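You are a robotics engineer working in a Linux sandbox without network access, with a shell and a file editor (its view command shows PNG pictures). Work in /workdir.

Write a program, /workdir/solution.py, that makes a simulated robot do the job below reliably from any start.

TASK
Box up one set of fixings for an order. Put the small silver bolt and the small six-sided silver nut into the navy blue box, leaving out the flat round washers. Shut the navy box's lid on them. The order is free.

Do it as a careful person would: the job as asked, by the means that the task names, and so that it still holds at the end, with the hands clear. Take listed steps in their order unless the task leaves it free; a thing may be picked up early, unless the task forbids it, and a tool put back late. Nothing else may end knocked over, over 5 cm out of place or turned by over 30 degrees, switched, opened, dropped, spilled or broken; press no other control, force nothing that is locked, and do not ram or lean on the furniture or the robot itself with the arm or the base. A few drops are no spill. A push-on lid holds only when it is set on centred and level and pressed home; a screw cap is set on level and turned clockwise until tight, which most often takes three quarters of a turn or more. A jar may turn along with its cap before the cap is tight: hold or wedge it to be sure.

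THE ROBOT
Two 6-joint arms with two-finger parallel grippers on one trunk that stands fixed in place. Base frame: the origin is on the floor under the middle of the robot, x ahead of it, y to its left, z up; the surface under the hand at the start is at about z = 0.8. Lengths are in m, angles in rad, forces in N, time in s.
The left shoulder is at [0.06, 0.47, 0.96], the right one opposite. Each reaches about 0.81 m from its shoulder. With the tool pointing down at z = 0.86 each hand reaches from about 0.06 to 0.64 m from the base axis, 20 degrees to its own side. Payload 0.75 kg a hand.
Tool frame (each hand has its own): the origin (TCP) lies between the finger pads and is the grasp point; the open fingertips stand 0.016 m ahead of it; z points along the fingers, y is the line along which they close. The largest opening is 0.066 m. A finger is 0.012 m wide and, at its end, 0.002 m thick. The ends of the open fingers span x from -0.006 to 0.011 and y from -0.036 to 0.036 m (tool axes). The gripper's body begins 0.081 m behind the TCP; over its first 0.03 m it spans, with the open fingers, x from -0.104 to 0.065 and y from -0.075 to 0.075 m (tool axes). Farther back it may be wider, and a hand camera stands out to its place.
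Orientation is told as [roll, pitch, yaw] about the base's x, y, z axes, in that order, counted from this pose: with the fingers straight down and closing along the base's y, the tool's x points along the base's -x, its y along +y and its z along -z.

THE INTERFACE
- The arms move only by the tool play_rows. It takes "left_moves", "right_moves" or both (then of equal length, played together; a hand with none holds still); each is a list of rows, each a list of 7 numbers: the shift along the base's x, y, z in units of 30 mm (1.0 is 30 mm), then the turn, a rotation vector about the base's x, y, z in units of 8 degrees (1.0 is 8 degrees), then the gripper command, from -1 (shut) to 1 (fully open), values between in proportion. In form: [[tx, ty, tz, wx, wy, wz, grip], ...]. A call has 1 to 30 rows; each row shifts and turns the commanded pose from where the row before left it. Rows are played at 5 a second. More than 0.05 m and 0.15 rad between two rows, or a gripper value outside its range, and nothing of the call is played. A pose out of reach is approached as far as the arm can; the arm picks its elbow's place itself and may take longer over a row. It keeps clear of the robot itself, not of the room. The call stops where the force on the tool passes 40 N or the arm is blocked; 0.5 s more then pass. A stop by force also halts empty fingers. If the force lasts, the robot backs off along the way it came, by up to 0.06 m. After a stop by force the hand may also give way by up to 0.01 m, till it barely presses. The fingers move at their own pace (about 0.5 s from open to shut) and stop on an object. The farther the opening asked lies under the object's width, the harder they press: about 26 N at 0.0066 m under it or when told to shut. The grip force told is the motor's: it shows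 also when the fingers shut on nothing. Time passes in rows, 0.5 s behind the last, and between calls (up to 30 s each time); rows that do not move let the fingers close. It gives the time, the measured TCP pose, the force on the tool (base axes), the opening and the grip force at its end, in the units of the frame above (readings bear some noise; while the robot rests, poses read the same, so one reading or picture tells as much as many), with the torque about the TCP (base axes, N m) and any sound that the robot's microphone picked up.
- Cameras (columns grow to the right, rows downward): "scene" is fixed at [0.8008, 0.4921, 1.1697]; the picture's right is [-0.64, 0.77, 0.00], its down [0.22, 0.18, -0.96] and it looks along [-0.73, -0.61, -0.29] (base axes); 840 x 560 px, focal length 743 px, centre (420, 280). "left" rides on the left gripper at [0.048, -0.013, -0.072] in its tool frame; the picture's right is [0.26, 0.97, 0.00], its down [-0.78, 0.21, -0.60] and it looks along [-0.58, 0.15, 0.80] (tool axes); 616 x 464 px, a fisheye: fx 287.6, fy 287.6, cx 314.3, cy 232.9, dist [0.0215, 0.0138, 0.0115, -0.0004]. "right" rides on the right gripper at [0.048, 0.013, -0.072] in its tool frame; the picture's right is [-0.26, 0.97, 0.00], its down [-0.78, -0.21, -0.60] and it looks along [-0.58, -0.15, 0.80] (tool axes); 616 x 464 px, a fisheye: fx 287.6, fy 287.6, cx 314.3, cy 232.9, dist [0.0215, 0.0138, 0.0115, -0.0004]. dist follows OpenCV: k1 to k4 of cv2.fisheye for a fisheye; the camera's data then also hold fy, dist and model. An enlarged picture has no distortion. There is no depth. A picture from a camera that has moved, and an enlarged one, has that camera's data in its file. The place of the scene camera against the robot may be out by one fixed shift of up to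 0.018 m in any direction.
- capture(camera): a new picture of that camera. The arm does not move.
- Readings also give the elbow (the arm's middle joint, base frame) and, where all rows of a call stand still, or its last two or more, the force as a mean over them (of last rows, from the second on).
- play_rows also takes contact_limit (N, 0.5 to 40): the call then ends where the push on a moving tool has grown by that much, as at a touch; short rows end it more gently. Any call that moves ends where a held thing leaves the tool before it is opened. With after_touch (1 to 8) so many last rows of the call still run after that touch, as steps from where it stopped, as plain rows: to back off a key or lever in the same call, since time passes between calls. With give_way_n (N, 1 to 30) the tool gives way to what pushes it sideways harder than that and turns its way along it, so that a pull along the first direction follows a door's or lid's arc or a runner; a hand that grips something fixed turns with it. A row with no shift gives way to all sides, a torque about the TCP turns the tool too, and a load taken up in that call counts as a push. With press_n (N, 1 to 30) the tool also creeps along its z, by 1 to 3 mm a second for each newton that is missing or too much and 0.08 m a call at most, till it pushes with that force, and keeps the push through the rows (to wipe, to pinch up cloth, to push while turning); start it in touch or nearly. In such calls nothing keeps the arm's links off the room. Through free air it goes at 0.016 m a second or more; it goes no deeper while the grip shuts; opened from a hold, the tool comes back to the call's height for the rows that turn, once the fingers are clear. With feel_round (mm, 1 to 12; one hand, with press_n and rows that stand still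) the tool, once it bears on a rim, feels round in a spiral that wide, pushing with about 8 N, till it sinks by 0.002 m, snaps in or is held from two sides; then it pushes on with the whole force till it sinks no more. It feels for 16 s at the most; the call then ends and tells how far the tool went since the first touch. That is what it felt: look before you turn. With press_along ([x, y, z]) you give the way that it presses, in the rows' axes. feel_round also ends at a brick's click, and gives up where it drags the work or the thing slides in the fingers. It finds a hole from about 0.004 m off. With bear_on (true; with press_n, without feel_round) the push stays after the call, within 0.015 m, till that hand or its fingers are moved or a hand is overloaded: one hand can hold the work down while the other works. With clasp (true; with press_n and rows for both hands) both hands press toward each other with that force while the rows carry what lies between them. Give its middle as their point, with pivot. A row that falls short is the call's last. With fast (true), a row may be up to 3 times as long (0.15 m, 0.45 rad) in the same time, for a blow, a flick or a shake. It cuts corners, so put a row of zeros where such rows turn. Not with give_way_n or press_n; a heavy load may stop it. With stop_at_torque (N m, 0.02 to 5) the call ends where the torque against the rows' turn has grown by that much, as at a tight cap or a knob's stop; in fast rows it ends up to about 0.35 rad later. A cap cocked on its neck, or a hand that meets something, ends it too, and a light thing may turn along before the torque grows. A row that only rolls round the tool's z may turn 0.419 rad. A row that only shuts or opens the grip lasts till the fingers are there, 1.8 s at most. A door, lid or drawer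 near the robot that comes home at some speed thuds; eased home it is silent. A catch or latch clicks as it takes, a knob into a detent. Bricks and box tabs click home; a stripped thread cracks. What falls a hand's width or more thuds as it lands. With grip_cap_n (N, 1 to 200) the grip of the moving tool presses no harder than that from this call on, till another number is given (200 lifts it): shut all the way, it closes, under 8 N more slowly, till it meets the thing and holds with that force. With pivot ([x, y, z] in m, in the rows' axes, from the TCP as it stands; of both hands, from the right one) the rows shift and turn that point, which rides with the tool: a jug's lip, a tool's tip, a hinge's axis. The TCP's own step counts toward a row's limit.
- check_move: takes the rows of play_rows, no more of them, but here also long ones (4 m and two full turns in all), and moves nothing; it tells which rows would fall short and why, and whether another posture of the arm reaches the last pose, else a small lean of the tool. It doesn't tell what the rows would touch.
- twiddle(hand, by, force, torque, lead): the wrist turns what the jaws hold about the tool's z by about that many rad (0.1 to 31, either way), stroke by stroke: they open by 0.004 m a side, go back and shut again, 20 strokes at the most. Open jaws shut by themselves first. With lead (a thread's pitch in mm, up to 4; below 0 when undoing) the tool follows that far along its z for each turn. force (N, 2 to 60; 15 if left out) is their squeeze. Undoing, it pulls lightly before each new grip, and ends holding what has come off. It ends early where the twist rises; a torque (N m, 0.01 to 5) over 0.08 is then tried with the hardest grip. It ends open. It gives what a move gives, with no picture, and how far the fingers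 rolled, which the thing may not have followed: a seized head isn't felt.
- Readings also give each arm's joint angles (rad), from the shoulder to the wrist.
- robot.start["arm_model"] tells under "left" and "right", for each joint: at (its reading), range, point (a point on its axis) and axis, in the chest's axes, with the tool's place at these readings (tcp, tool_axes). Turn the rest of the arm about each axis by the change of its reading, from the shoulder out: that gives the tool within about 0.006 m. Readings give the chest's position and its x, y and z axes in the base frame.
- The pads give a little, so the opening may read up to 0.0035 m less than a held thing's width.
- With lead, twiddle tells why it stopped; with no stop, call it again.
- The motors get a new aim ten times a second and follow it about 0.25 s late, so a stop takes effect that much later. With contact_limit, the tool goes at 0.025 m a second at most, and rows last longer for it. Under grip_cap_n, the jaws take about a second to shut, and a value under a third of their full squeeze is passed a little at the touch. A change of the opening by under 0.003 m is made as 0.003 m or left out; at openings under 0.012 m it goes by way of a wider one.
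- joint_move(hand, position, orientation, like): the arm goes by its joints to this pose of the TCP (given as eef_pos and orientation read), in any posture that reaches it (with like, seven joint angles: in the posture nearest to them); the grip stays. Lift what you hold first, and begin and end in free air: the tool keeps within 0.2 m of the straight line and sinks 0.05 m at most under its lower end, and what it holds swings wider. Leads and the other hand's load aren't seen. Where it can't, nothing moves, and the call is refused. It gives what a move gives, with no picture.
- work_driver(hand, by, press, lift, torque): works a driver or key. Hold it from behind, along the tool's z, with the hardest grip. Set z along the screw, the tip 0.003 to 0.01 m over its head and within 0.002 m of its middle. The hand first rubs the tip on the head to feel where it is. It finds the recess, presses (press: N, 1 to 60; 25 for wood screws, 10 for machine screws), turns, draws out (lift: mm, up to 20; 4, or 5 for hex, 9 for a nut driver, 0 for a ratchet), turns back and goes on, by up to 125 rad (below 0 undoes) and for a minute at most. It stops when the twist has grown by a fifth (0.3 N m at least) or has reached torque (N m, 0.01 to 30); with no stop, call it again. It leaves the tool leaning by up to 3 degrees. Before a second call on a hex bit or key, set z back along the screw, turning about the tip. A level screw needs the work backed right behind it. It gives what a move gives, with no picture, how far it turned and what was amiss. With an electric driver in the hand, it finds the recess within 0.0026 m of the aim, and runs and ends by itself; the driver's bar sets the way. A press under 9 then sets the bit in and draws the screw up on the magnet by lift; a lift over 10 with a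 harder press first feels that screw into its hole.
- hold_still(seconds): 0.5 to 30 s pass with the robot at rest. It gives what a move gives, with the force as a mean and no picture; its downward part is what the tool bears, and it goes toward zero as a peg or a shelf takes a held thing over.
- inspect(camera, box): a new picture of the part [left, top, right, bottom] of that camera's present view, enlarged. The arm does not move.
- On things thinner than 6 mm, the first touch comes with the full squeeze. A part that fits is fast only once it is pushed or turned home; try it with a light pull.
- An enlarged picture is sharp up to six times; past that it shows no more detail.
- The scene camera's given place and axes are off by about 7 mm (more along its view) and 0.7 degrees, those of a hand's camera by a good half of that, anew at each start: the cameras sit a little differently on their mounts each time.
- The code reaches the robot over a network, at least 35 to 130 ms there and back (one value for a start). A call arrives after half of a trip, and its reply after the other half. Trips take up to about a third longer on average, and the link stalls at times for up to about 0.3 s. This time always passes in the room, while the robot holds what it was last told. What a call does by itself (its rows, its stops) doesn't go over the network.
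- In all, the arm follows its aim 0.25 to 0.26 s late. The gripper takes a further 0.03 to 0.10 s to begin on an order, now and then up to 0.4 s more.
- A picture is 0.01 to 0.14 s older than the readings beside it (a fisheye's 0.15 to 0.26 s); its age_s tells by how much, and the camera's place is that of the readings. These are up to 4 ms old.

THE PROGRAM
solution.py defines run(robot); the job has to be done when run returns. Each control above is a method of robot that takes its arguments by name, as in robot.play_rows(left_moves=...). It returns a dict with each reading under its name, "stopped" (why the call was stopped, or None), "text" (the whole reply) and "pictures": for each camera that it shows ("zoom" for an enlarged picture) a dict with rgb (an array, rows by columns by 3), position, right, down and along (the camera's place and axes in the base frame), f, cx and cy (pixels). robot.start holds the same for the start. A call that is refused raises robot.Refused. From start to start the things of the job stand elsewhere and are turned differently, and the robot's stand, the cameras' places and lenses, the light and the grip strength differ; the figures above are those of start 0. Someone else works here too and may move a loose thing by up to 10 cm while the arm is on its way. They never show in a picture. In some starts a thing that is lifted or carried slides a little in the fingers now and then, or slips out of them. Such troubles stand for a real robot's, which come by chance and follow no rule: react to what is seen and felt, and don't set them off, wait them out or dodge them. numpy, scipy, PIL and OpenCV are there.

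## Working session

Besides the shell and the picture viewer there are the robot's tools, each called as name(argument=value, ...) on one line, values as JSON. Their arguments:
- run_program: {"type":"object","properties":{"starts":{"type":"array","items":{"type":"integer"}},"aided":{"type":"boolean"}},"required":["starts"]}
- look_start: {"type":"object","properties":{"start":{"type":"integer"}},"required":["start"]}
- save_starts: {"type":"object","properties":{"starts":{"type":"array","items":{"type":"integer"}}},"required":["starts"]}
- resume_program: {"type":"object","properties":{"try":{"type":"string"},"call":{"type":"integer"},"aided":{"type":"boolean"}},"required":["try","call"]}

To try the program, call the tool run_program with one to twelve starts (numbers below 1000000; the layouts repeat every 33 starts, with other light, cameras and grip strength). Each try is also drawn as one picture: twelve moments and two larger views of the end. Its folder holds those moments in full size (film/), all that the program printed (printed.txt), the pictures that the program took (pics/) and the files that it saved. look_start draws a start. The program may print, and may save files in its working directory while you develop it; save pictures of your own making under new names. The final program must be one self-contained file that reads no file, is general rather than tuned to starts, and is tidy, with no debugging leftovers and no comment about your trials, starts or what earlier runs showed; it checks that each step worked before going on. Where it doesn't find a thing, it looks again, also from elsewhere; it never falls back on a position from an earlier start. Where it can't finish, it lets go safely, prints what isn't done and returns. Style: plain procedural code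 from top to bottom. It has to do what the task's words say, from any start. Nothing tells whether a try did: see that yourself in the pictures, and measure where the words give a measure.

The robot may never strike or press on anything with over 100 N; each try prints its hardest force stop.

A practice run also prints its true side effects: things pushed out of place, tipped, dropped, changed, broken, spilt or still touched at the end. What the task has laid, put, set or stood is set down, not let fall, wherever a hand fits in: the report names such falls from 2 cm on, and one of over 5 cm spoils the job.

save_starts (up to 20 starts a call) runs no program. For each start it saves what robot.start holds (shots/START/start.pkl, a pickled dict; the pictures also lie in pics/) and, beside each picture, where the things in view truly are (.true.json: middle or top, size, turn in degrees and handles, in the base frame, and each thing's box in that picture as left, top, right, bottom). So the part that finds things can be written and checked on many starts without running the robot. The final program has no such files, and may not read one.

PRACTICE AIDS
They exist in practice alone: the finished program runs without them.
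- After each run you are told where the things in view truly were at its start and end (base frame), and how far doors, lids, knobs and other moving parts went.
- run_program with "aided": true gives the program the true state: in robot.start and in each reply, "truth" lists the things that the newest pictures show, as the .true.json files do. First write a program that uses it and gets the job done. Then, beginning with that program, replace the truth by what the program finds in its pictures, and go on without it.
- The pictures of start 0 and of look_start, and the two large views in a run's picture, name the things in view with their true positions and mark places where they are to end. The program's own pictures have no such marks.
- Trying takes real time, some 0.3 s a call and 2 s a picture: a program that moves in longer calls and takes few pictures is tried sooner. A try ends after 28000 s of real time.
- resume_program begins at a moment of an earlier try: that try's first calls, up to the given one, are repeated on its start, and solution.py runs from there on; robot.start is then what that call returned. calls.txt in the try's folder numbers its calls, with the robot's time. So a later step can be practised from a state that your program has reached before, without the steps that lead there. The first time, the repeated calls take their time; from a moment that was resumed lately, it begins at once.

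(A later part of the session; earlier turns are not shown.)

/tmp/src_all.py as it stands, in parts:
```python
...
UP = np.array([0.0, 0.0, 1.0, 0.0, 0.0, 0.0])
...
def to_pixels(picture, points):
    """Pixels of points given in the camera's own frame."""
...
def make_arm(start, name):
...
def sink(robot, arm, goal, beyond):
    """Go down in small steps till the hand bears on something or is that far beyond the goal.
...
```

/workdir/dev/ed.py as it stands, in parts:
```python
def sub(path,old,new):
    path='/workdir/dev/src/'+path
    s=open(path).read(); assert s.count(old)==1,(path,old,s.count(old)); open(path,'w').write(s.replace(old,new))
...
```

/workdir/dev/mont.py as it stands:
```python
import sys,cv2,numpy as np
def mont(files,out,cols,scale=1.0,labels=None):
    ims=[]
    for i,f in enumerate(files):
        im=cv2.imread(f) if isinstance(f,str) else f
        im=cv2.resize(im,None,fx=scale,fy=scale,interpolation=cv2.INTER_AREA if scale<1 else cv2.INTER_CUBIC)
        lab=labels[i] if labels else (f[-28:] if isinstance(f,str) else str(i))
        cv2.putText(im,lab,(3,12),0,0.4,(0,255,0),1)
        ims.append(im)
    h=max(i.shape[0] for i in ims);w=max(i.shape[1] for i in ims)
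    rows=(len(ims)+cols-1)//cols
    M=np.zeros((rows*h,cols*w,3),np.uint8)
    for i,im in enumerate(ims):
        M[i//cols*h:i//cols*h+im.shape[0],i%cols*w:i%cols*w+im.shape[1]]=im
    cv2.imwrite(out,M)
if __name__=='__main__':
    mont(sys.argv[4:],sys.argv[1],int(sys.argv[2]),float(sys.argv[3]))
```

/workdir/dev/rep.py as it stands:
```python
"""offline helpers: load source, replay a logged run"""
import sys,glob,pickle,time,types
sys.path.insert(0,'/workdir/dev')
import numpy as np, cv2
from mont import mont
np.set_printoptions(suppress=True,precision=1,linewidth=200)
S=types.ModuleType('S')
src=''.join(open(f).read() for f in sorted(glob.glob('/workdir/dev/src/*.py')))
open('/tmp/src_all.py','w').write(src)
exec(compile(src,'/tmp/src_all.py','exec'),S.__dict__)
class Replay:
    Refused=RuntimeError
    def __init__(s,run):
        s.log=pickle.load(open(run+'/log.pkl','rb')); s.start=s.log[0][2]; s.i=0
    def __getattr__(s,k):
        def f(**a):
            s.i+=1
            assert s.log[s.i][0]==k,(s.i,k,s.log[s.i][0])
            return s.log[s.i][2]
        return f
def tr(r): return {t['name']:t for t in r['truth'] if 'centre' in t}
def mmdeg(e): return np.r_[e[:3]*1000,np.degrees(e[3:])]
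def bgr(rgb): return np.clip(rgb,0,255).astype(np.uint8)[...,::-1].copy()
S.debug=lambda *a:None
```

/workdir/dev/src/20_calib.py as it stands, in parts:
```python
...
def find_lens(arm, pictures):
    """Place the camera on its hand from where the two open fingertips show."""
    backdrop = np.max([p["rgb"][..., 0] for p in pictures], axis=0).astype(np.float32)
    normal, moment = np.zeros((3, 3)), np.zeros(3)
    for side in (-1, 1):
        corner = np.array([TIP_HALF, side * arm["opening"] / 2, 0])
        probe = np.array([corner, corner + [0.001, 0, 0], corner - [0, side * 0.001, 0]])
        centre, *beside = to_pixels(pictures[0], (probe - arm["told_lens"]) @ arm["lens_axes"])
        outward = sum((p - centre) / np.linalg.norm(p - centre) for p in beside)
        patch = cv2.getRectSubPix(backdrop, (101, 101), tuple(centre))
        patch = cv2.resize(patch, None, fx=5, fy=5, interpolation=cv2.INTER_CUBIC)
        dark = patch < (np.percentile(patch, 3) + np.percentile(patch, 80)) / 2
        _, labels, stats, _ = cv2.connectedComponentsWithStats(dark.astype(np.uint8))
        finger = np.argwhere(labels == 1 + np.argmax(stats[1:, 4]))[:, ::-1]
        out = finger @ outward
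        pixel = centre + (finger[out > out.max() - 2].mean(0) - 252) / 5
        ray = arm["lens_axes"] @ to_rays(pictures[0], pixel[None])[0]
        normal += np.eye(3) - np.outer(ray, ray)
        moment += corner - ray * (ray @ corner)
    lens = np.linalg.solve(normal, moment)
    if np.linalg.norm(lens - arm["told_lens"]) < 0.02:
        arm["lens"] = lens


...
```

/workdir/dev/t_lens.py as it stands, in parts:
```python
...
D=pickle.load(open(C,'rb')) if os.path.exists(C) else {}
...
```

```bash
cd /workdir; cat dev/src/50*.py
```

```text
# ---------------------------------------------------------------- steering the hands

def move(robot, arm, poses, step=0.025):
    """Go through true poses, without making up for the joints' lag."""
    expect_error(arm, poses[-1])
    corners = [arm["aim"] + arm["error"], *poses]
    way = np.vstack([between(a, b, 0.9 * step, 0.1) for a, b in zip(corners, corners[1:])])
    return play(robot, arm, in_reach(arm, way) - arm["error"], step)


def settle(robot, arm, goal, sideways, upright):
    """Nudge the hand till it reads close to the goal; the joints' friction leaves it short."""
    for _ in range(9):
        miss = goal - where(arm)
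        if np.hypot(*miss[:2]) < sideways and abs(miss[2]) < upright and abs(miss[3:]).max() < 0.03:
            return True
        if miss[2] < -0.008:
            miss[2] += 0.004
        if not nudge(robot, arm, miss):
            return False
    debug("settle short", (goal - where(arm))[:3] * 1000, np.degrees(goal - where(arm))[3:])
    return np.linalg.norm((goal - where(arm))[:3]) < 3 * upright


def sink(robot, arm, goal, beyond):
    """Go down in small steps till the hand bears on something or is that far beyond the goal.

    Gives how far the command went on after the hand had stopped.
    """
    unspent = 0.0
    for _ in range(60):
        before = where(arm)
        miss = goal - before
        stalled = unspent > np.interp(-miss[2], [0.002, 0.008], [0.004, 0.04])
        if stalled or arm["push"] > FIRM_PUSH or miss[2] > beyond - 0.0005:
            break
        drop = np.clip(-0.5 * miss[2], 0.002, 0.006)
        if not nudge(robot, arm, 0.6 * miss * (1 - UP) * (miss[2] < -0.002) - drop * UP, 0.003):
            break
        gone = before[2] - where(arm)[2]
        unspent = unspent + drop - gone if gone < 0.4 * drop else 0.0
    return unspent


def press(robot, arm):
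    """Push on downward from a touch. True once the push is firm."""
    for _ in range(10):
        if not nudge(robot, arm, -0.002 * UP) or arm["push"] > FIRM_PUSH:
            break
    return arm["push"] > FIRM_PUSH


def rise(robot, arm, height=SAFE_Z, slant=False):
    """Lift the hand, slowly at first."""
    pose = where(arm)
    if pose[2] < height - 0.03:
        top = raised(arm, pose, height - pose[2], slant)
        move(robot, arm, [raised(arm, pose, 0.03, slant)], 0.01)
        move(robot, arm, [top], 0.02)
        if where(arm)[2] < height - 0.03 and not settle(robot, arm, top, 0.01, 0.01):
            raise RuntimeError(f"the {arm['name']} hand does not come up")


def travel(robot, arm, pose):
    """Rise and go to a pose high over the table, more slowly after a stop."""
    rise(robot, arm)
    arrived = any(move(robot, arm, [pose], step) for step in (0.035, 0.015, 0.008))
    if not arrived and np.linalg.norm((where(arm) - pose)[:3]) > 0.05:
        raise RuntimeError(f"the {arm['name']} arm is blocked")


def give_room(robot, arms, worker=None):
    """Send every arm but the worker to its rest."""
    for arm in arms:
        if arm is not worker and np.linalg.norm((where(arm) - rest_pose(arm))[:3]) > 0.05:
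            travel(robot, arm, rest_pose(arm))


def go_over(robot, scene, arm, pose, opening):
    """Bring a hand high over the table, with the other out of its way, and look. Empty fingers take the opening."""
    give_room(robot, scene["arms"], arm)
    rise(robot, arm)
    if not holds(arm):
        arm["grip"] = opening
    travel(robot, arm, pose)
    play(robot, arm, [], rest=2)
    return look(robot, arm, scene["grain"])


def holds(arm):
    return arm["grip"] == 0 and 0.003 < arm["opening"] < 0.0135


# ---------------------------------------------------------------- looking round

def look_at(robot, scene, point, arms=None):
    """A view from over a point, with the best placed of these arms."""
    return go_over(robot, scene, *plan_look(arms or scene["arms"], point, scene["box"]), FULL_OPEN)


def find_box(robot, scene):
    """Find the box afresh, from more and more views."""
    views = []
    for _ in range(3):
        near = np.clip(scene["box"][:2], WORK_AREA[0] + 0.07, WORK_AREA[1] - 0.07)
        views += [look_at(robot, scene, near + offset, [arm])
                  for arm in scene["arms"] for offset in ([-0.07, 0], [0.07, 0])]
        scene["box"], fit = fit_box(views, scene["grain"])
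        debug("box afresh", scene["box"], fit)
        if fit > 0.6:
            return
        views = views[-2:]
    raise RuntimeError("the navy box is not to be seen")


def box_stayed(robot, scene, view):
    """Whether a view agrees with where the box is thought to be. If not, the box is found afresh.

    One view places the box less well than several, so each false alarm widens the slack.
    """
    box = scene["box"]
    seen, fit = fit_box([view], scene["grain"], box)
    debug("box check", (seen - box)[:2] * 1000, np.degrees(seen - box)[2:], round(box_shift(seen, box) * 1000, 1), fit)
    if max(box_shift(seen, box) / (0.007 if fit > 0.75 else 0.012), fit / -0.4) < scene["slack"]:
        return True
    find_box(robot, scene)
    if box_shift(scene["box"], box) < 0.005:
        scene["slack"] *= 1.6
    return False


def checked_view(robot, scene, point, arms):
    """A view from over a point, with the box's place brought up to date."""
    view = look_at(robot, scene, point, arms)
    return view if box_stayed(robot, scene, view) else look_at(robot, scene, point, arms)


def leads_in(views, box):
    """Places where several views show something small and silvery, the nearest first."""
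    spots = np.reshape([spot for view in views for spot in spots_in(view, box)], (-1, 3))
    leads = []
    while len(spots):
        close = np.linalg.norm(spots[:, None] - spots, axis=2) < 0.012
        group = close[close.sum(1).argmax()]
        if group.sum() > 1:
            leads.append(spots[group].mean(0))
        spots = spots[~group]
    return sorted(leads, key=np.linalg.norm)


def find_part(robot, scene, kinds):
    """A part of one of these kinds outside the box, and the small things round it, or None.

    It is looked for at the leads, then all over the work area.
    """
    sweep = [(np.array([x, SIDE[arm["name"]] * y, TABLE]), [arm]) for arm in scene["arms"]
             for x, y in ((0.22, 0.2), (0.22, 0.02), (0.36, -0.04), (0.38, 0.12), (0.5, 0.08), (0.48, 0.27))]
    for point, arms in [(lead, None) for lead in scene["leads"]] + sweep:
        view = checked_view(robot, scene, point, arms)
        spots = sorted(spots_in(view, scene["box"]), key=lambda spot: np.linalg.norm(spot - point))
        debug("spots", point, spots)
        for spot in spots + [point] * (arms is None):
            if in_box(spot, scene["box"]) or np.linalg.norm(spot - point) > 0.14:
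                continue
            for part in parts_round(robot, view, np.r_[spot[:2], TABLE], 0.022, part_shapes()):
                sure = part["kind"] in kinds and part["fit"] > 0.72
                if sure and in_sight(view, part["at"], scene["box"]) and not in_box(part["at"], scene["box"]):
                    return part, [other for other in spots if np.linalg.norm(other - part["at"]) > 0.014]
    return None


def packed_parts(robot, scene, kinds):
    """The parts of these kinds that show in the box, by kind."""
    packed = {}
    for arms in (None, *([arm] for arm in scene["arms"])):
        if all(kind in packed for kind in kinds):
            break
        view = checked_view(robot, scene, scene["box"], arms)
        box = scene["box"]
        for part in parts_round(robot, view, np.r_[box[:2], BOX_FLOOR], 0.085, part_shapes()):
            sure = part["kind"] in kinds and part["fit"] - part["doubt"] > 0.58
            if sure and in_box(part["at"], box) and in_sight(view, part["at"], box):
                packed[part["kind"]] = part
    return packed


# ---------------------------------------------------------------- handling

def come_over(robot, scene, arm, part, grasp):
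    """Bring the open fingers just over a part. Gives the part as last seen, or None if things have moved."""
    goal, slant = grasp["pose"].copy(), grasp["slant"]
    if not box_stayed(robot, scene, go_over(robot, scene, arm, raised(arm, goal, SAFE_Z - TABLE, slant), 0.045)):
        return None
    arm["grip"] = grasp["opening"]
    if not move(robot, arm, [raised(arm, goal, 0.07, slant)], 0.02):
        return None
    look(robot, arm, scene["grain"])
    seen = None
    for height in (0.035, 0.011, 0.011, 0.011):
        if not settle(robot, arm, raised(arm, goal, height, slant), 0.001 + height / 30, height / 4):
            return None
        found = parts_round(robot, look(robot, arm, scene["grain"]), part["at"], 0.022, [part])
        if found and found[0]["fit"] > (0.75 if seen else 0.6):
            seen = found[0]
        if not seen or np.linalg.norm(seen["at"] - part["at"]) > 0.006:
            return None
        if abs(wrap(seen["yaw"] - part["yaw"], np.radians(part["period"]))) > 0.3:
            return None
        goal[:3] = grasp["pose"][:3] + seen["at"] - part["at"]
        miss = (raised(arm, goal, where(arm)[2] - goal[2], slant) - where(arm))[:3] @ spin(goal[5])
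        debug("hand off", (where(arm) - goal)[:3] * 1000)
        if height < 0.02 and abs(miss[0]) < 0.002 and abs(miss[1]) < grasp["opening"] / 8:
            break
    return seen


def take(robot, scene, arm, part, grasp):
    """Pick a part up. Gives its corners in the hand's frame, or None."""
    seen = come_over(robot, scene, arm, part, grasp)
    if seen:
        goal = grasp["pose"] + np.r_[seen["at"] - part["at"], 0, 0, 0]
        nudge(robot, arm, sink(robot, arm, goal, 0.004) * UP)
        debug("down", (where(arm) - goal)[:3] * 1000)
        if where(arm)[2] - goal[2] < 0.005:
            set_grip(robot, arm, 0)
            debug("opening", arm["opening"])
    if holds(arm):
        load = load_of(seen, where(arm))
        load[:, 1] -= load[:, 1].mean()
        rise(robot, arm, TABLE + CARRY, grasp["slant"])
        if holds(arm):
            return load
    if where(arm)[2] < SAFE_Z - 0.03:
        set_grip(robot, arm, grasp["opening"])
        rise(robot, arm, slant=grasp["slant"])
    return None


def carry(robot, scene, arm, way):
    """Follow a way in stages, making up for the arm's sag. False if the part is lost or the box has moved."""
    start, sag = way[0], 0.0
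    for stage in (way[:1], *np.array_split(way, len(way) // 10 + 1)):
        if where(arm)[2] < start[2] - 0.005 and not settle(robot, arm, start, 0.005, 0.005):
            return False
        sag = max(sag, arm["aim"][2] - arm["told"][2])
        if not (holds(arm) and move(robot, arm, stage + sag * UP) and holds(arm)):
            return False
        if not box_stayed(robot, scene, look(robot, arm, scene["grain"])):
            return False
        start = stage[-1]
        debug("stage", (where(arm) - start)[:3] * 1000, sag * 1000)
    return True


def set_down(robot, scene, arm, load, drop, others):
    """Carry the load to the planned pose and let go. False if it was lost or the way is not as planned."""
    goal = drop["pose"]
    above = raised(arm, goal, TABLE + CARRY - goal[2])
    give_room(robot, scene["arms"], arm)
    start = raised(arm, where(arm), max(TABLE + CARRY - where(arm)[2], 0))
    if not carry(robot, scene, arm, plan_carry(arm, start, above, scene["box"], others, load)):
        return False
    for pose in (above, raised(arm, goal, 0.03), raised(arm, goal, 0.012)):
        if not (settle(robot, arm, pose, 0.002, 0.005) and holds(arm)):
            return False
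    sink(robot, arm, goal, 0)
    debug("set down", (where(arm) - goal)[:3] * 1000, arm["opening"])
    if where(arm)[2] - goal[2] > 0.012:
        rise(robot, arm, where(arm)[2] + 0.05)
        return False
    set_grip(robot, arm, RELEASE)
    return True


def deliver(robot, scene, arm, load, direct, others):
    """Set the held part down in the box, or else on the table where both hands reach it. False if it is lost."""
    for attempt in range(5):
        drop = direct and attempt < 3 and plan_into_box(arm, load, scene["box"], others)
        drop = drop or plan_handover(arm, load, scene["box"], others, scene["grain"])
        debug("drop", drop)
        if drop and set_down(robot, scene, arm, load, drop, others):
            return True
        if not holds(arm):
            return False
    raise RuntimeError("there is no way to set the part down")


def push_lid(robot, scene):
    """Ease the lid over from behind with the fingertips. True if they then press it at the box's height."""
    box, radius = scene["box"], LID_LENGTH - 0.02
    upright = max(box[3], np.pi / 2)
    behind = lid_point(box, 0, LID_LENGTH, upright) + placed([0, 0.032, 0], 0, 0, box[2])
    behind[2] = lid_point(box, 0, radius, upright)[2]
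    if box[3] < 1.0:
        behind = lid_point(box, 0, radius, box[3] + 0.5)
    arc = [lid_point(box, 0, radius, angle) for angle in np.arange(box[3] + 0.2, 0.19, -0.1)]
    points = np.array([behind, *arc, lid_point(box, 0, radius, 0) + [0, 0, 0.001]])
    arm = min(scene["arms"], key=lambda a: np.linalg.norm(points - a["shoulder"], axis=1).max())
    ahead = bearing(arm, box)
    yaw = ahead + wrap(box[2] + np.pi / 2 - ahead, np.pi)
    poses = in_reach(arm, np.c_[points, np.tile([0, 0, yaw], (len(points), 1))])
    if not box_stayed(robot, scene, go_over(robot, scene, arm, raised(arm, poses[0], SAFE_Z - behind[2]), 0.014)):
        return False
    pressed = False
    if move(robot, arm, poses[:1], 0.012) and move(robot, arm, poses[1:-1], 0.005):
        sink(robot, arm, poses[-1], 0.005)
        pressed = abs(where(arm)[2] - points[-1, 2]) < 0.007 and press(robot, arm)
        debug("lid down", (where(arm) - poses[-1])[:3] * 1000, arm["push"], pressed)
    find_box(robot, scene)
    return pressed
```

```bash
cd /workdir; cat dev/src/60*.py; cat dev/mk.sh dev/t_lens.py dev/ed.py
```

```text
# ---------------------------------------------------------------- the job

def pack_parts(robot, scene):
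    """Bring parts to the box till a look into it shows the bolt and the nut."""
    lifted, handed, packed, vain_searches = [], [], {}, 0
    for _ in range(20):
        found = find_part(robot, scene, scene["missing"])
        if found:
            part, others = found[0], found[1] + [inside["at"] for inside in packed.values()]
            plan = plan_transfer(scene["arms"], part, scene["box"], others, handed.count(part["kind"]))
            if not plan:
                raise RuntimeError(f"neither hand can get at the {part['kind']}")
            arm, grasp, direct = plan
            debug(arm["name"], grasp, direct)
            leads = [lead for lead in scene["leads"] if np.linalg.norm(lead - part["at"]) > 0.02]
            load = take(robot, scene, arm, part, grasp)
            if load is None:
                scene["leads"] = [part["at"]] + leads
                continue
            lifted.append(part["kind"])
            arrived = deliver(robot, scene, arm, load, direct, others)
            end = np.r_[where(arm)[:2], TABLE]
            if not arrived:
                print(f"The {part['kind']} slipped out on the way.")
                leads = [(end + part["at"]) / 2, part["at"]] + leads
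            scene["leads"] = leads if in_box(end, scene["box"]) else [end] + leads
            if arrived and not in_box(end, scene["box"]):
                handed.append(part["kind"])
                continue
        packed = packed_parts(robot, scene, lifted if found else PARTS)
        scene["missing"] = [kind for kind in PARTS if kind not in packed]
        if not scene["missing"]:
            return
        vain_searches += not found
        if vain_searches == 2:
            raise RuntimeError("a part is nowhere to be seen")
    raise RuntimeError("too many attempts have failed")


def shut_lid(robot, scene):
    for _ in range(6):
        if push_lid(robot, scene) and scene["box"][3] < 0.08:
            return
    raise RuntimeError("the lid does not stay shut")


def withdraw(robot, arms):
    """Set down whatever is still held, and take both hands out of the way."""
    for arm in arms:
        if holds(arm):
            ground = raised(arm, where(arm), TABLE + 0.006 - where(arm)[2])
            nudge(robot, arm, sink(robot, arm, ground, 0) * UP)
            set_grip(robot, arm, RELEASE)
    give_room(robot, arms)


def run(robot):
    arms = [make_arm(robot.start, name) for name in SIDE]
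    scene = {"arms": arms, "missing": list(PARTS), "slack": 1.0}
    try:
        views = survey(robot, arms)
        scene["grain"] = map_table(views)
        scene["box"], fit = fit_box(views, scene["grain"])
        debug("box", scene["box"], fit)
        if fit < 0.6:
            find_box(robot, scene)
        scene["leads"] = leads_in(views, scene["box"])
        debug("leads", scene["leads"])
        pack_parts(robot, scene)
        shut_lid(robot, scene)
        print("The bolt and the nut are in the navy box, and its lid is shut.")
    except (RuntimeError, robot.Refused) as trouble:
        undone = [f"the {kind} is not in the box" for kind in scene["missing"]] + ["the lid is not shut"]
        print(f"Not done ({trouble}): {', '.join(undone)}.")
    try:
        withdraw(robot, arms)
    except (RuntimeError, robot.Refused) as trouble:
        print(f"The hands are not clear ({trouble}).")
#!/bin/sh
cd /workdir; cat dev/src/*.py dev/wrap.py > solution.py; python3 -m pyflakes solution.py 2>/dev/null; python3 -c "import ast;ast.parse(open('/workdir/solution.py').read())"; wc -l solution.py
from rep import *
import os
C='/tmp/lens_cache.pkl'
D=pickle.load(open(C,'rb')) if os.path.exists(C) else {}
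for run in sorted(glob.glob('/workdir/runs/0*_start*/log.pkl')):
    s=int(run.split('start')[1].split('/')[0])
    if s in D or int(run.split('/')[3][:3])<9: continue
    log=pickle.load(open(run,'rb')); D[s]=[(k,a,{x:r[x] for x in r if x!='truth'}) for k,a,r in log[:17]]
pickle.dump(D,open(C,'wb'))
if __name__=='__main__':
  out=[]
  for s in sorted(D):
    o=f'{s}:'
    for n in S.SIDE:
        arm=S.make_arm(D[s][0][2],n); pics=[r['pictures'][n] for k,a,r in D[s][:17] if k=='start' or a.get('camera')==n]
        S.find_lens(arm,pics); o+=' %.1f,%.1f,%.1f'%tuple((arm['lens']-arm['told_lens'])*1000)
    out.append(o)
  print(' | '.join(out))
def sub(path,old,new):
    path='/workdir/dev/src/'+path
    s=open(path).read(); assert s.count(old)==1,(path,old,s.count(old)); open(path,'w').write(s.replace(old,new))
def func(path,name,new):
    import re
    path='/workdir/dev/src/'+path
    s=open(path).read(); i=s.index('\ndef '+name+'(')+1
    m=re.search(r'\n\n\n(def |# ---)',s[i:]); j=i+m.start()+1 if m else len(s)
    open(path,'w').write(s[:i]+new.strip('\n')+'\n'+s[j:])
B,C,F,P,A,R='10_base.py','20_calib.py','30_find.py','40_plan.py','50_act.py','60_run.py'
```

```bash
cd /workdir/dev; cat rep.py wrap.py; python3 t_lens.py; cat > t_lens2.py <<'EOF'
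from t_lens import *
import sys,cv2
tiles=[]
for key in sys.argv[1:]:
    s,n=int(key[:-1]),{'l':'left','r':'right'}[key[-1]]
    arm=S.make_arm(D[s][0][2],n); pics=[r['pictures'][n] for k,a,r in D[s][:17] if k=='start' or a.get('camera')==n]
    backdrop = np.max([p["rgb"][..., 0] for p in pics], axis=0).astype(np.float32)
    row=[]
    for side in (-1,1):
        corner = np.array([S.TIP_HALF, side * arm["opening"] / 2, 0])
        probe = np.array([corner, corner + [0.001, 0, 0], corner - [0, side * 0.001, 0]])
        centre, *beside = S.to_pixels(pics[0], (probe - arm["told_lens"]) @ arm["lens_axes"])
        outward = sum((p - centre) / np.linalg.norm(p - centre) for p in beside)
        patch = cv2.getRectSubPix(backdrop, (101, 101), tuple(centre))
        patch = cv2.resize(patch, None, fx=5, fy=5, interpolation=cv2.INTER_CUBIC)
        dark = patch < (np.percentile(patch, 3) + np.percentile(patch, 80)) / 2
        _, labels, stats, _ = cv2.connectedComponentsWithStats(dark.astype(np.uint8))
        finger = np.argwhere(labels == 1 + np.argmax(stats[1:, 4]))[:, ::-1]
        out = finger @ outward
        p=finger[out > out.max() - 2].mean(0)
        im=np.dstack([np.clip(patch,0,255).astype(np.uint8)]*3).copy()
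        im[labels == 1 + np.argmax(stats[1:, 4]),2]=200
        cv2.circle(im,(int(p[0]),int(p[1])),6,(0,255,0),2); cv2.circle(im,(252,252),4,(255,0,0),2)
        row.append(cv2.resize(im,(350,350)))
    row.append(cv2.resize(np.dstack([backdrop.astype(np.uint8)]*3),(465,350)))
    tiles.append(np.hstack(row))
cv2.imwrite('/tmp/o.png',np.vstack(tiles))
EOF
python3 t_lens2.py 183r 183l 37r
```

```text
"""offline helpers: load source, replay a logged run"""
import sys,glob,pickle,time,types
sys.path.insert(0,'/workdir/dev')
import numpy as np, cv2
from mont import mont
np.set_printoptions(suppress=True,precision=1,linewidth=200)
S=types.ModuleType('S')
src=''.join(open(f).read() for f in sorted(glob.glob('/workdir/dev/src/*.py')))
open('/tmp/src_all.py','w').write(src)
exec(compile(src,'/tmp/src_all.py','exec'),S.__dict__)
class Replay:
    Refused=RuntimeError
    def __init__(s,run):
        s.log=pickle.load(open(run+'/log.pkl','rb')); s.start=s.log[0][2]; s.i=0
    def __getattr__(s,k):
        def f(**a):
            s.i+=1
            assert s.log[s.i][0]==k,(s.i,k,s.log[s.i][0])
            return s.log[s.i][2]
        return f
def tr(r): return {t['name']:t for t in r['truth'] if 'centre' in t}
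def mmdeg(e): return np.r_[e[:3]*1000,np.degrees(e[3:])]
def bgr(rgb): return np.clip(rgb,0,255).astype(np.uint8)[...,::-1].copy()
S.debug=lambda *a:None


_run = run
def run(robot):
    import pickle, time
    log = [('start', {}, robot.start)]
    class W:
        start = robot.start
        Refused = robot.Refused
        last = robot.start
        def __getattr__(s, k):
            def f(**a):
                r = getattr(robot, k)(**a); log.append((k, a, r)); W.last = r
                for l in r['text'].split('\n'):
                    if l.startswith('heard'): debug(l)
                return r
            return f
    global LOG
    LOG = log
    try:
        _run(W())
    finally:
        pickle.dump(log, open('log.pkl', 'wb')); pickle.dump(ZOOMS, open('zooms.pkl', 'wb'))

def debug(*a):
    np.set_printoptions(suppress=True,precision=4,linewidth=250)
    with open('debug.txt','a') as f:
        print(len(LOG)-1,*a,file=f)

_enlarge = enlarge
ZOOMS = []
def enlarge(robot, view, point, half):
    v = _enlarge(robot, view, point, half)
    ZOOMS.append(dict(i=len(LOG)-1, view={**v, 'arm': dict(v['arm'])}, centre=point, half=half,
                      truth={t['name']: t for t in LOG[-1][2].get('truth', []) if 'centre' in t}))
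    return v
0: -4.7,-4.2,5.5 1.7,-1.7,-8.4 | 2: -4.9,1.5,-0.6 -6.8,-1.3,6.8 | 3: 3.0,-3.6,-5.8 -6.5,2.9,3.9 | 4: -4.2,5.5,1.9 -1.4,4.9,-6.2 | 6: -9.3,1.0,10.9 2.6,3.1,-6.3 | 7: -3.1,0.2,-6.1 -9.0,-2.5,6.3 | 8: -4.6,3.0,3.3 -3.0,4.5,-2.7 | 9: -1.0,3.4,0.5 -4.3,2.2,7.1 | 10: -1.6,0.0,-1.7 -4.9,0.4,6.4 | 11: -4.9,2.4,3.9 -1.7,-1.5,-2.8 | 12: -0.1,1.9,3.9 -1.4,-1.4,-2.7 | 13: -4.5,3.3,1.1 -0.6,-0.7,1.7 | 14: -1.7,2.9,4.2 -7.2,-3.6,6.1 | 15: -2.9,3.7,1.1 -2.4,3.9,-2.9 | 16: 3.5,1.2,-6.1 -6.3,-1.2,7.7 | 17: -4.9,3.2,-0.7 -4.5,-0.2,-1.1 | 18: -4.2,1.1,-5.9 -7.0,-4.1,-0.8 | 19: 3.0,-1.0,-2.8 -13.3,2.1,10.0 | 33: 0.0,-1.7,2.9 2.8,2.2,-4.5 | 34: -1.1,-0.6,-2.0 0.0,3.9,-3.4 | 35: 2.6,-4.4,-4.2 0.9,-1.4,-5.1 | 36: -9.1,2.0,3.6 1.8,-0.5,2.1 | 37: 0.0,-0.0,0.7 -0.8,6.9,-16.5 | 38: -1.0,-1.4,-0.8 -0.2,-3.3,3.6 | 39: -3.4,1.2,-5.7 -4.7,1.9,3.3 | 40: -4.9,3.3,3.1 1.4,3.8,-1.2 | 41: 5.2,-2.3,-2.7 -4.8,-0.1,7.4 | 42: -6.8,-3.0,2.7 0.3,1.2,-1.5 | 43: -0.2,-0.8,-0.5 -2.0,-0.0,-0.2 | 44: 1.2,-1.2,-3.9 -2.5,2.5,-7.8 | 45: -5.9,-0.7,-2.5 -3.4,3.3,7.3 | 46: 0.7,2.7,-4.3 -3.9,-0.4,4.9 | 47: -4.2,2.1,3.6 -2.6,4.5,2.7 | 49: -1.8,2.3,-1.8 -7.7,-1.5,5.3 | 67: -6.4,0.1,-2.4 -3.4,-3.2,0.6 | 73: 2.4,1.6,-5.7 -9.4,-1.0,1.0 | 83: -1.4,3.0,1.5 0.2,0.6,-3.3 | 143: 0.4,-1.0,-4.8 3.4,5.2,-5.0 | 145: -11.7,1.1,4.9 -3.5,0.7,-1.5 | 147: -0.1,0.0,-3.7 -10.9,-3.2,0.6 | 178: -3.5,0.7,1.6 -4.0,-4.4,1.9 | 183: -3.8,2.6,-0.0 0.0,0.0,0.0
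```

View /tmp/o.png

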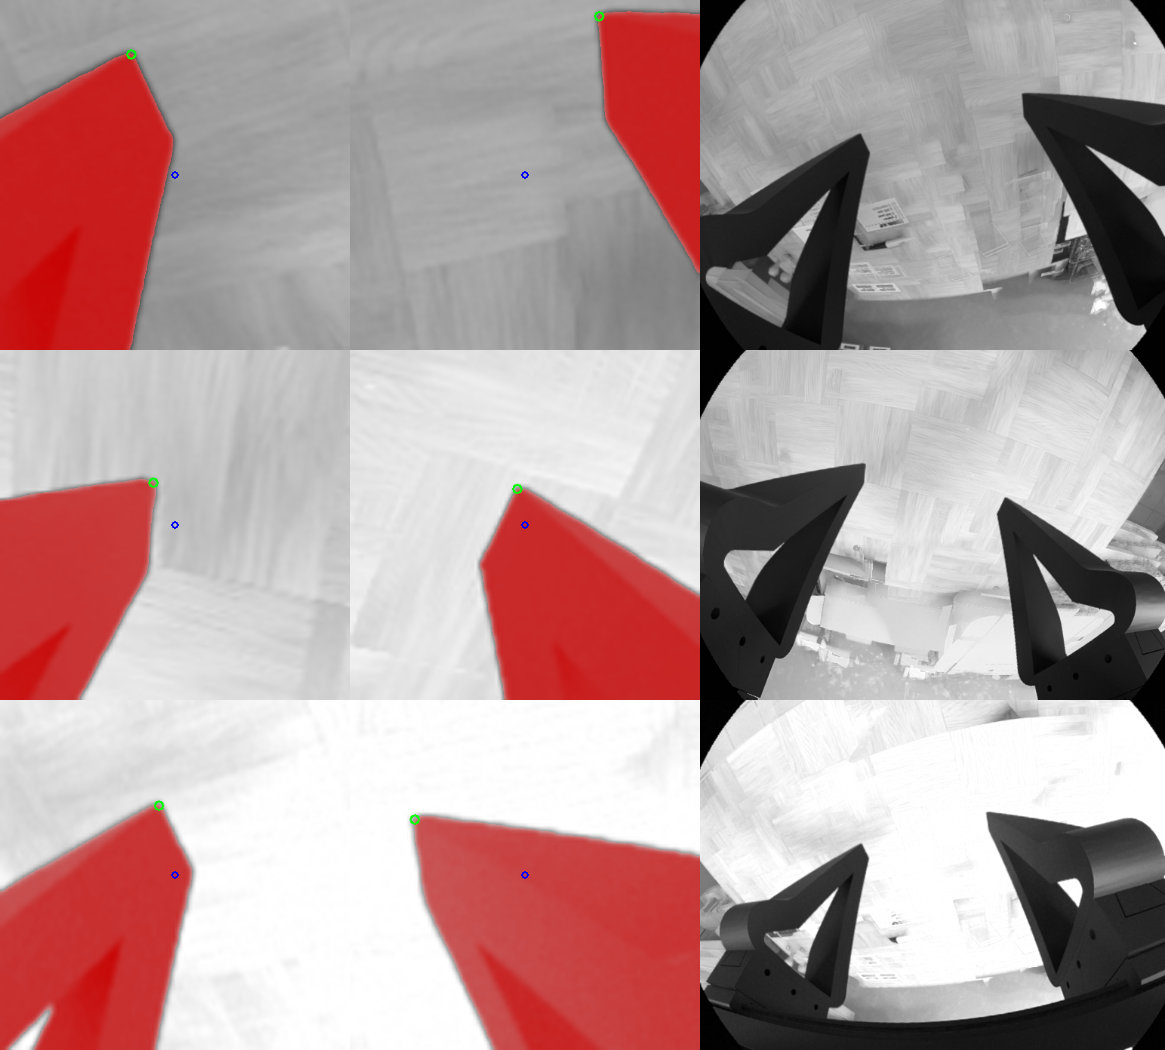

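```bash
cd /workdir/dev; python3 - <<'EOF'
from ed import *
sub(C,"(101, 101), tuple(centre))","(161, 161), tuple(centre))")
sub(C,".mean(0) - 252) / 5",".mean(0) - 402) / 5")
sub(C,'arm["told_lens"]) < 0.02:','arm["told_lens"]) < 0.045:')
EOF
python3 t_lens.py; cd ..; grep -h " down \[" runs/01[0-9]_start*/debug.txt runs/02*_start*/debug.txt | grep -v "set down\|lid down" | awk '{print $NF}' | tr -d ']' | sort -n | awk '{printf "%.1f ",$1}'; echo; head -40 runs/021_start183/debug.txt | cut -c1-220
```

```text
0: -4.7,-4.2,5.5 1.7,-1.7,-8.5 | 2: -5.0,1.5,-0.5 -6.8,-1.3,6.8 | 3: 3.0,-3.5,-5.7 -6.5,2.9,3.8 | 4: -4.2,5.6,2.0 -1.4,4.9,-6.2 | 6: -9.3,1.0,11.0 2.5,3.1,-6.2 | 7: -3.1,0.2,-6.1 -9.0,-2.5,6.3 | 8: -4.6,3.1,3.4 -2.9,4.5,-2.7 | 9: -0.9,3.4,0.5 -4.2,2.2,7.0 | 10: -1.6,0.0,-1.6 -5.0,0.4,6.4 | 11: -4.9,2.5,3.9 -1.7,-1.5,-2.8 | 12: -0.1,1.9,3.9 -1.4,-1.4,-2.7 | 13: -4.6,3.3,1.2 -0.6,-0.7,1.6 | 14: -1.7,2.9,4.2 -7.1,-3.6,6.0 | 15: -2.9,3.7,1.2 -2.4,3.9,-2.8 | 16: 3.5,1.2,-6.1 -6.3,-1.2,7.8 | 17: -4.9,3.3,-0.6 -4.4,-0.2,-1.1 | 18: -4.2,1.1,-5.9 -6.9,-4.2,-0.8 | 19: 3.0,-1.0,-2.7 -13.3,2.1,10.0 | 33: 0.0,-1.7,2.9 2.8,2.2,-4.6 | 34: -1.2,-0.6,-2.0 0.1,3.9,-3.4 | 35: 2.5,-4.4,-4.2 0.9,-1.4,-5.1 | 36: -9.1,2.0,3.6 1.8,-0.5,2.1 | 37: -0.0,-0.0,0.7 -0.8,6.9,-16.6 | 38: -1.0,-1.4,-0.7 -0.1,-3.3,3.5 | 39: -3.3,1.1,-5.7 -4.7,1.8,3.2 | 40: -4.9,3.4,3.2 1.5,3.8,-1.2 | 41: 5.2,-2.3,-2.7 -4.7,-0.1,7.4 | 42: -6.7,-3.0,2.7 0.3,1.2,-1.5 | 43: -0.2,-0.8,-0.5 -2.0,-0.1,-0.2 | 44: 1.2,-1.2,-3.8 -2.5,2.5,-7.8 | 45: -5.9,-0.7,-2.5 -3.5,3.3,7.4 | 46: 0.7,2.7,-4.3 -3.9,-0.4,4.8 | 47: -4.2,2.2,3.7 -2.5,4.5,2.6 | 49: -1.8,2.3,-1.6 -7.7,-1.5,5.4 | 67: -6.4,0.1,-2.5 -3.4,-3.2,0.6 | 73: 2.4,1.6,-5.7 -9.4,-1.0,1.0 | 83: -1.3,3.0,1.6 0.2,0.6,-3.3 | 143: 0.5,-1.0,-4.8 3.4,5.2,-5.0 | 145: -11.7,1.1,5.0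 -3.4,0.7,-1.6 | 147: -0.1,0.1,-3.7 -10.9,-3.3,0.5 | 178: -3.5,0.8,1.7 -4.0,-4.4,2.0 | 183: -3.8,2.6,-0.0 -17.7,-6.1,8.8
-5.8 -5.8 -5.2 -5.2 -5.1 -4.7 -4.6 -4.6 -4.5 -4.2 -4.2 -4.2 -4.1 -4.0 -3.9 -3.9 -0.7 -0.5 -0.5 -0.4 -0.4 -0.3 -0.2 -0.2 -0.2 -0.2 -0.2 -0.1 -0.1 -0.1 -0.1 0.0 0.0 0.0 0.0 0.0 0.0 0.0 0.0 0.0 0.0 0.0 0.0 0.0 0.0 0.0 0.0 0.0 0.1 0.1 0.1 0.2 0.2 0.2 0.2 0.2 0.3 0.3 0.3 0.3 0.3 0.3 0.3 0.3 0.4 0.4 0.4 0.4 0.4 0.5 0.5 0.5 0.5 0.5 0.5 0.5 0.6 0.6 0.6 0.6 0.6 0.7 0.7 0.7 0.7 0.7 0.8 0.8 0.8 0.9 1.0 1.0 1.0 1.0 1.0 1.1 1.1 1.2 1.2 1.2 1.2 1.3 1.4 1.4 1.5 1.6 1.6 1.6 
16 box [ 0.369  -0.1065  4.7745  1.9   ] 0.8853267984821297
16 leads [array([0.2126, 0.0258, 0.804 ]), array([0.402 , 0.1429, 0.804 ]), array([ 0.508 , -0.2718,  0.804 ]), array([ 0.5143, -0.3274,  0.804 ]), array([0.5926, 0.2941, 0.804 ])]
19 box check [-0.5  0. ] [0. 0.] 0.5 0.9208171603677222
19 spots [0.2126 0.0258 0.804 ] [array([0.2129, 0.0252, 0.804 ]), array([0.4025, 0.143 , 0.804 ])]
20 parts [('nut', 60, array([0.2134, 0.0253, 0.8   ]), np.float64(2.91), 0.93)]
20 right {'pose': array([ 0.2121,  0.0257,  0.8014,  0.0642,  0.2718, -0.2318]), 'opening': 0.026, 'slant': False, 'cost': np.float64(0.6864000049767776)} True
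24 box check [-1.  -0.5] [0. 0.] 1.1 0.9535918935472598
29 parts [('nut', 60, array([0.2135, 0.0258, 0.8   ]), np.float64(2.95), 0.93)]
29 hand off [-1.5838 -0.2334 38.6827]
33 parts [('nut', 60, array([0.2134, 0.0257, 0.8   ]), np.float64(2.97), 0.92)]
33 hand off [ 0.4963  0.8043 11.2576]
39 down [ 0.464  -0.8189 -4.0389]
40 opening 0.0
47 box check [-0.5  0. ] [0. 0.] 0.5 0.9222335904270574
47 spots [0.2134 0.0253 0.8   ] [array([0.2129, 0.0257, 0.804 ]), array([0.4029, 0.1429, 0.804 ])]
48 parts [('nut', 60, array([0.2135, 0.0252, 0.8   ]), np.float64(2.94), 0.93)]
48 right {'pose': array([ 0.2122,  0.0255,  0.8014,  0.056 ,  0.2736, -0.2018]), 'opening': 0.026, 'slant': False, 'cost': np.float64(0.5990063503957069)} True
52 box check [-1.  -0.5] [0. 0.] 1.1 0.9509738969126805
57 parts [('nut', 60, array([0.2133, 0.0257, 0.8   ]), np.float64(2.98), 0.91)]
57 hand off [-2.1374 -0.191  37.5999]
61 parts [('nut', 60, array([0.2129, 0.0256, 0.8   ]), np.float64(3.03), 0.9)]
61 hand off [ 0.9173  0.3635 10.3704]
67 down [-0.5212 -1.3147 -3.8928]
68 opening 0.0
75 box check [-1.   0.5] [0. 0.] 1.1 0.9227333807559073
75 spots [0.2135 0.0252 0.8   ] [array([0.2129, 0.0252, 0.804 ]), array([0.4029, 0.1431, 0.804 ]), array([ 0.514 , -0.3262,  0.804 ])]
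76 parts [('nut', 60, array([0.2135, 0.0252, 0.8   ]), np.float64(2.94), 0.92)]
76 right {'pose': array([ 0.2122,  0.0255,  0.8014,  0.056 ,  0.2736, -0.2018]), 'opening': 0.026, 'slant': False, 'cost': np.float64(0.5982234948758508)} True
80 box check [-1.  -0.5] [-0.4297  0.    ] 1.3 0.9538138619693382
85 parts [('nut', 60, array([0.2133, 0.0256, 0.8   ]), np.float64(2.94), 0.92)]
85 hand off [-1.8183  0.3114 36.8543]
89 parts [('nut', 60, array([0.2132, 0.0254, 0.8   ]), np.float64(2.97), 0.91)]
89 hand off [ 0.6485  0.8169 11.6072]
96 down [ 0.4365 -1.2607 -5.8173]
97 opening 0.0
104 box check [-0.5  0. ] [0. 0.] 0.5 0.9232008998372984
104 spots [0.2135 0.0252 0.8   ] [array([0.2128, 0.0257, 0.804 ]), array([0.4026, 0.1429, 0.804 ]), array([ 0.5135, -0.3264,  0.804 ])]
105 parts [('nut', 60, array([0.2135, 0.0252, 0.8   ]), np.float64(2.94), 0.92)]
105 right {'pose': array([ 0.2122,  0.0254,  0.8014,  0.056 ,  0.2736, -0.2018]), 'opening': 0.026, 'slant': False, 'cost': np.float64(0.5985473239487965)} True
109 box check [-1.  -0.5] [0. 0.] 1.1 0.9539427668793838
```

```bash
cd /workdir/dev; python3 - <<'EOF'
from ed import *
sub(A,"sink(robot, arm, goal, 0.004) * UP","sink(robot, arm, goal, 0.012) * UP")
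EOF
./mk.sh; cat summ.py
```

```text
1259 solution.py
import sys,re,glob; sys.path.insert(0,'/workdir/dev')
from rep import *
def clean(l): return re.sub(r' +',' ',re.sub(r'(\.\d{3})\d*',r'\1',re.sub(r'array|np.float\d\d','',l))).strip()
for run in sorted(glob.glob('/workdir/runs/'+sys.argv[1]+'_start*'),key=lambda r:int(r.split('start')[1])):
    out=[]
    for l in open(run+'/debug.txt'):
        l=clean(l); w=l.split(' '); nums=[float(x) for x in re.findall(r'-?\d+\.?\d*',l)]
        if w[1]=='box' and w[2]=='check':
            if nums[-2]>=6 or nums[-1]<0: out.append(f'{w[0]}:BOXCHK({nums[-2]},{nums[-1]:.2f})')
        elif w[1]=='box': out.append(f'{w[0]}:box{nums[-1]:.2f}/{nums[-2]:.2f}')
        elif w[1] in('left','right'): out.append(f'| {w[0]}:{w[1][0].upper()} c{nums[-1]:.1f} {"" if w[-1]=="True" else "relay"}')
        elif w[1]=='parts': out.append('['+' '.join(k[0]+p[0]+':'+f[1:] for k,p,f in re.findall(r"\('(\w+)', (\d+),.*?\), ([\d.]+)\)",l))+']')
        elif w[1]=='down': out.append('down(%.0f,%.0f,%.1f)'%tuple(nums[1:4]))
        elif w[1]=='opening': out.append('o%.0f'%(nums[1]*1000))
        elif w[1]=='drop': out.append(f'drop c{nums[-1]:.1f}')
        elif w[1]=='set': out.append('set(%.0f,%.0f,%.0f)'%tuple(nums[1:4]))
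        elif w[1]=='stage': out.append('s(%.0f,%.0f,%.0f)'%tuple(nums[1:4]))
        elif w[1]=='lid': out.append('lid(%.0f,%.0f,%.0f F%.0f)'%tuple(nums[1:5]))
        elif w[1] in('hand','spots','leads'): pass
        else: out.append('<'+l[:70]+'>')
    print(run.split('/')[-1],' '.join(out))
    # unexplained jumps
    log=pickle.load(open(run+'/log.pkl','rb')); last={}; ev=[]
    for i,(k,a,r) in enumerate(log):
        T=tr(r) if 'truth' in r and k!='play_rows' else {}
        for n in('bolt','nut','navy box'):
            if n in T:
                c=np.array(T[n]['centre'])
                if n not in last or np.linalg.norm(c-last[n])>(0.002 if n=='navy box' else 0.008): ev.append(f"{i}:{n[-3:]}{(c*1000).round().astype(int).tolist()}".replace(' ','')); last[n]=c
    if len(sys.argv)>2: print('    ',*ev)
```

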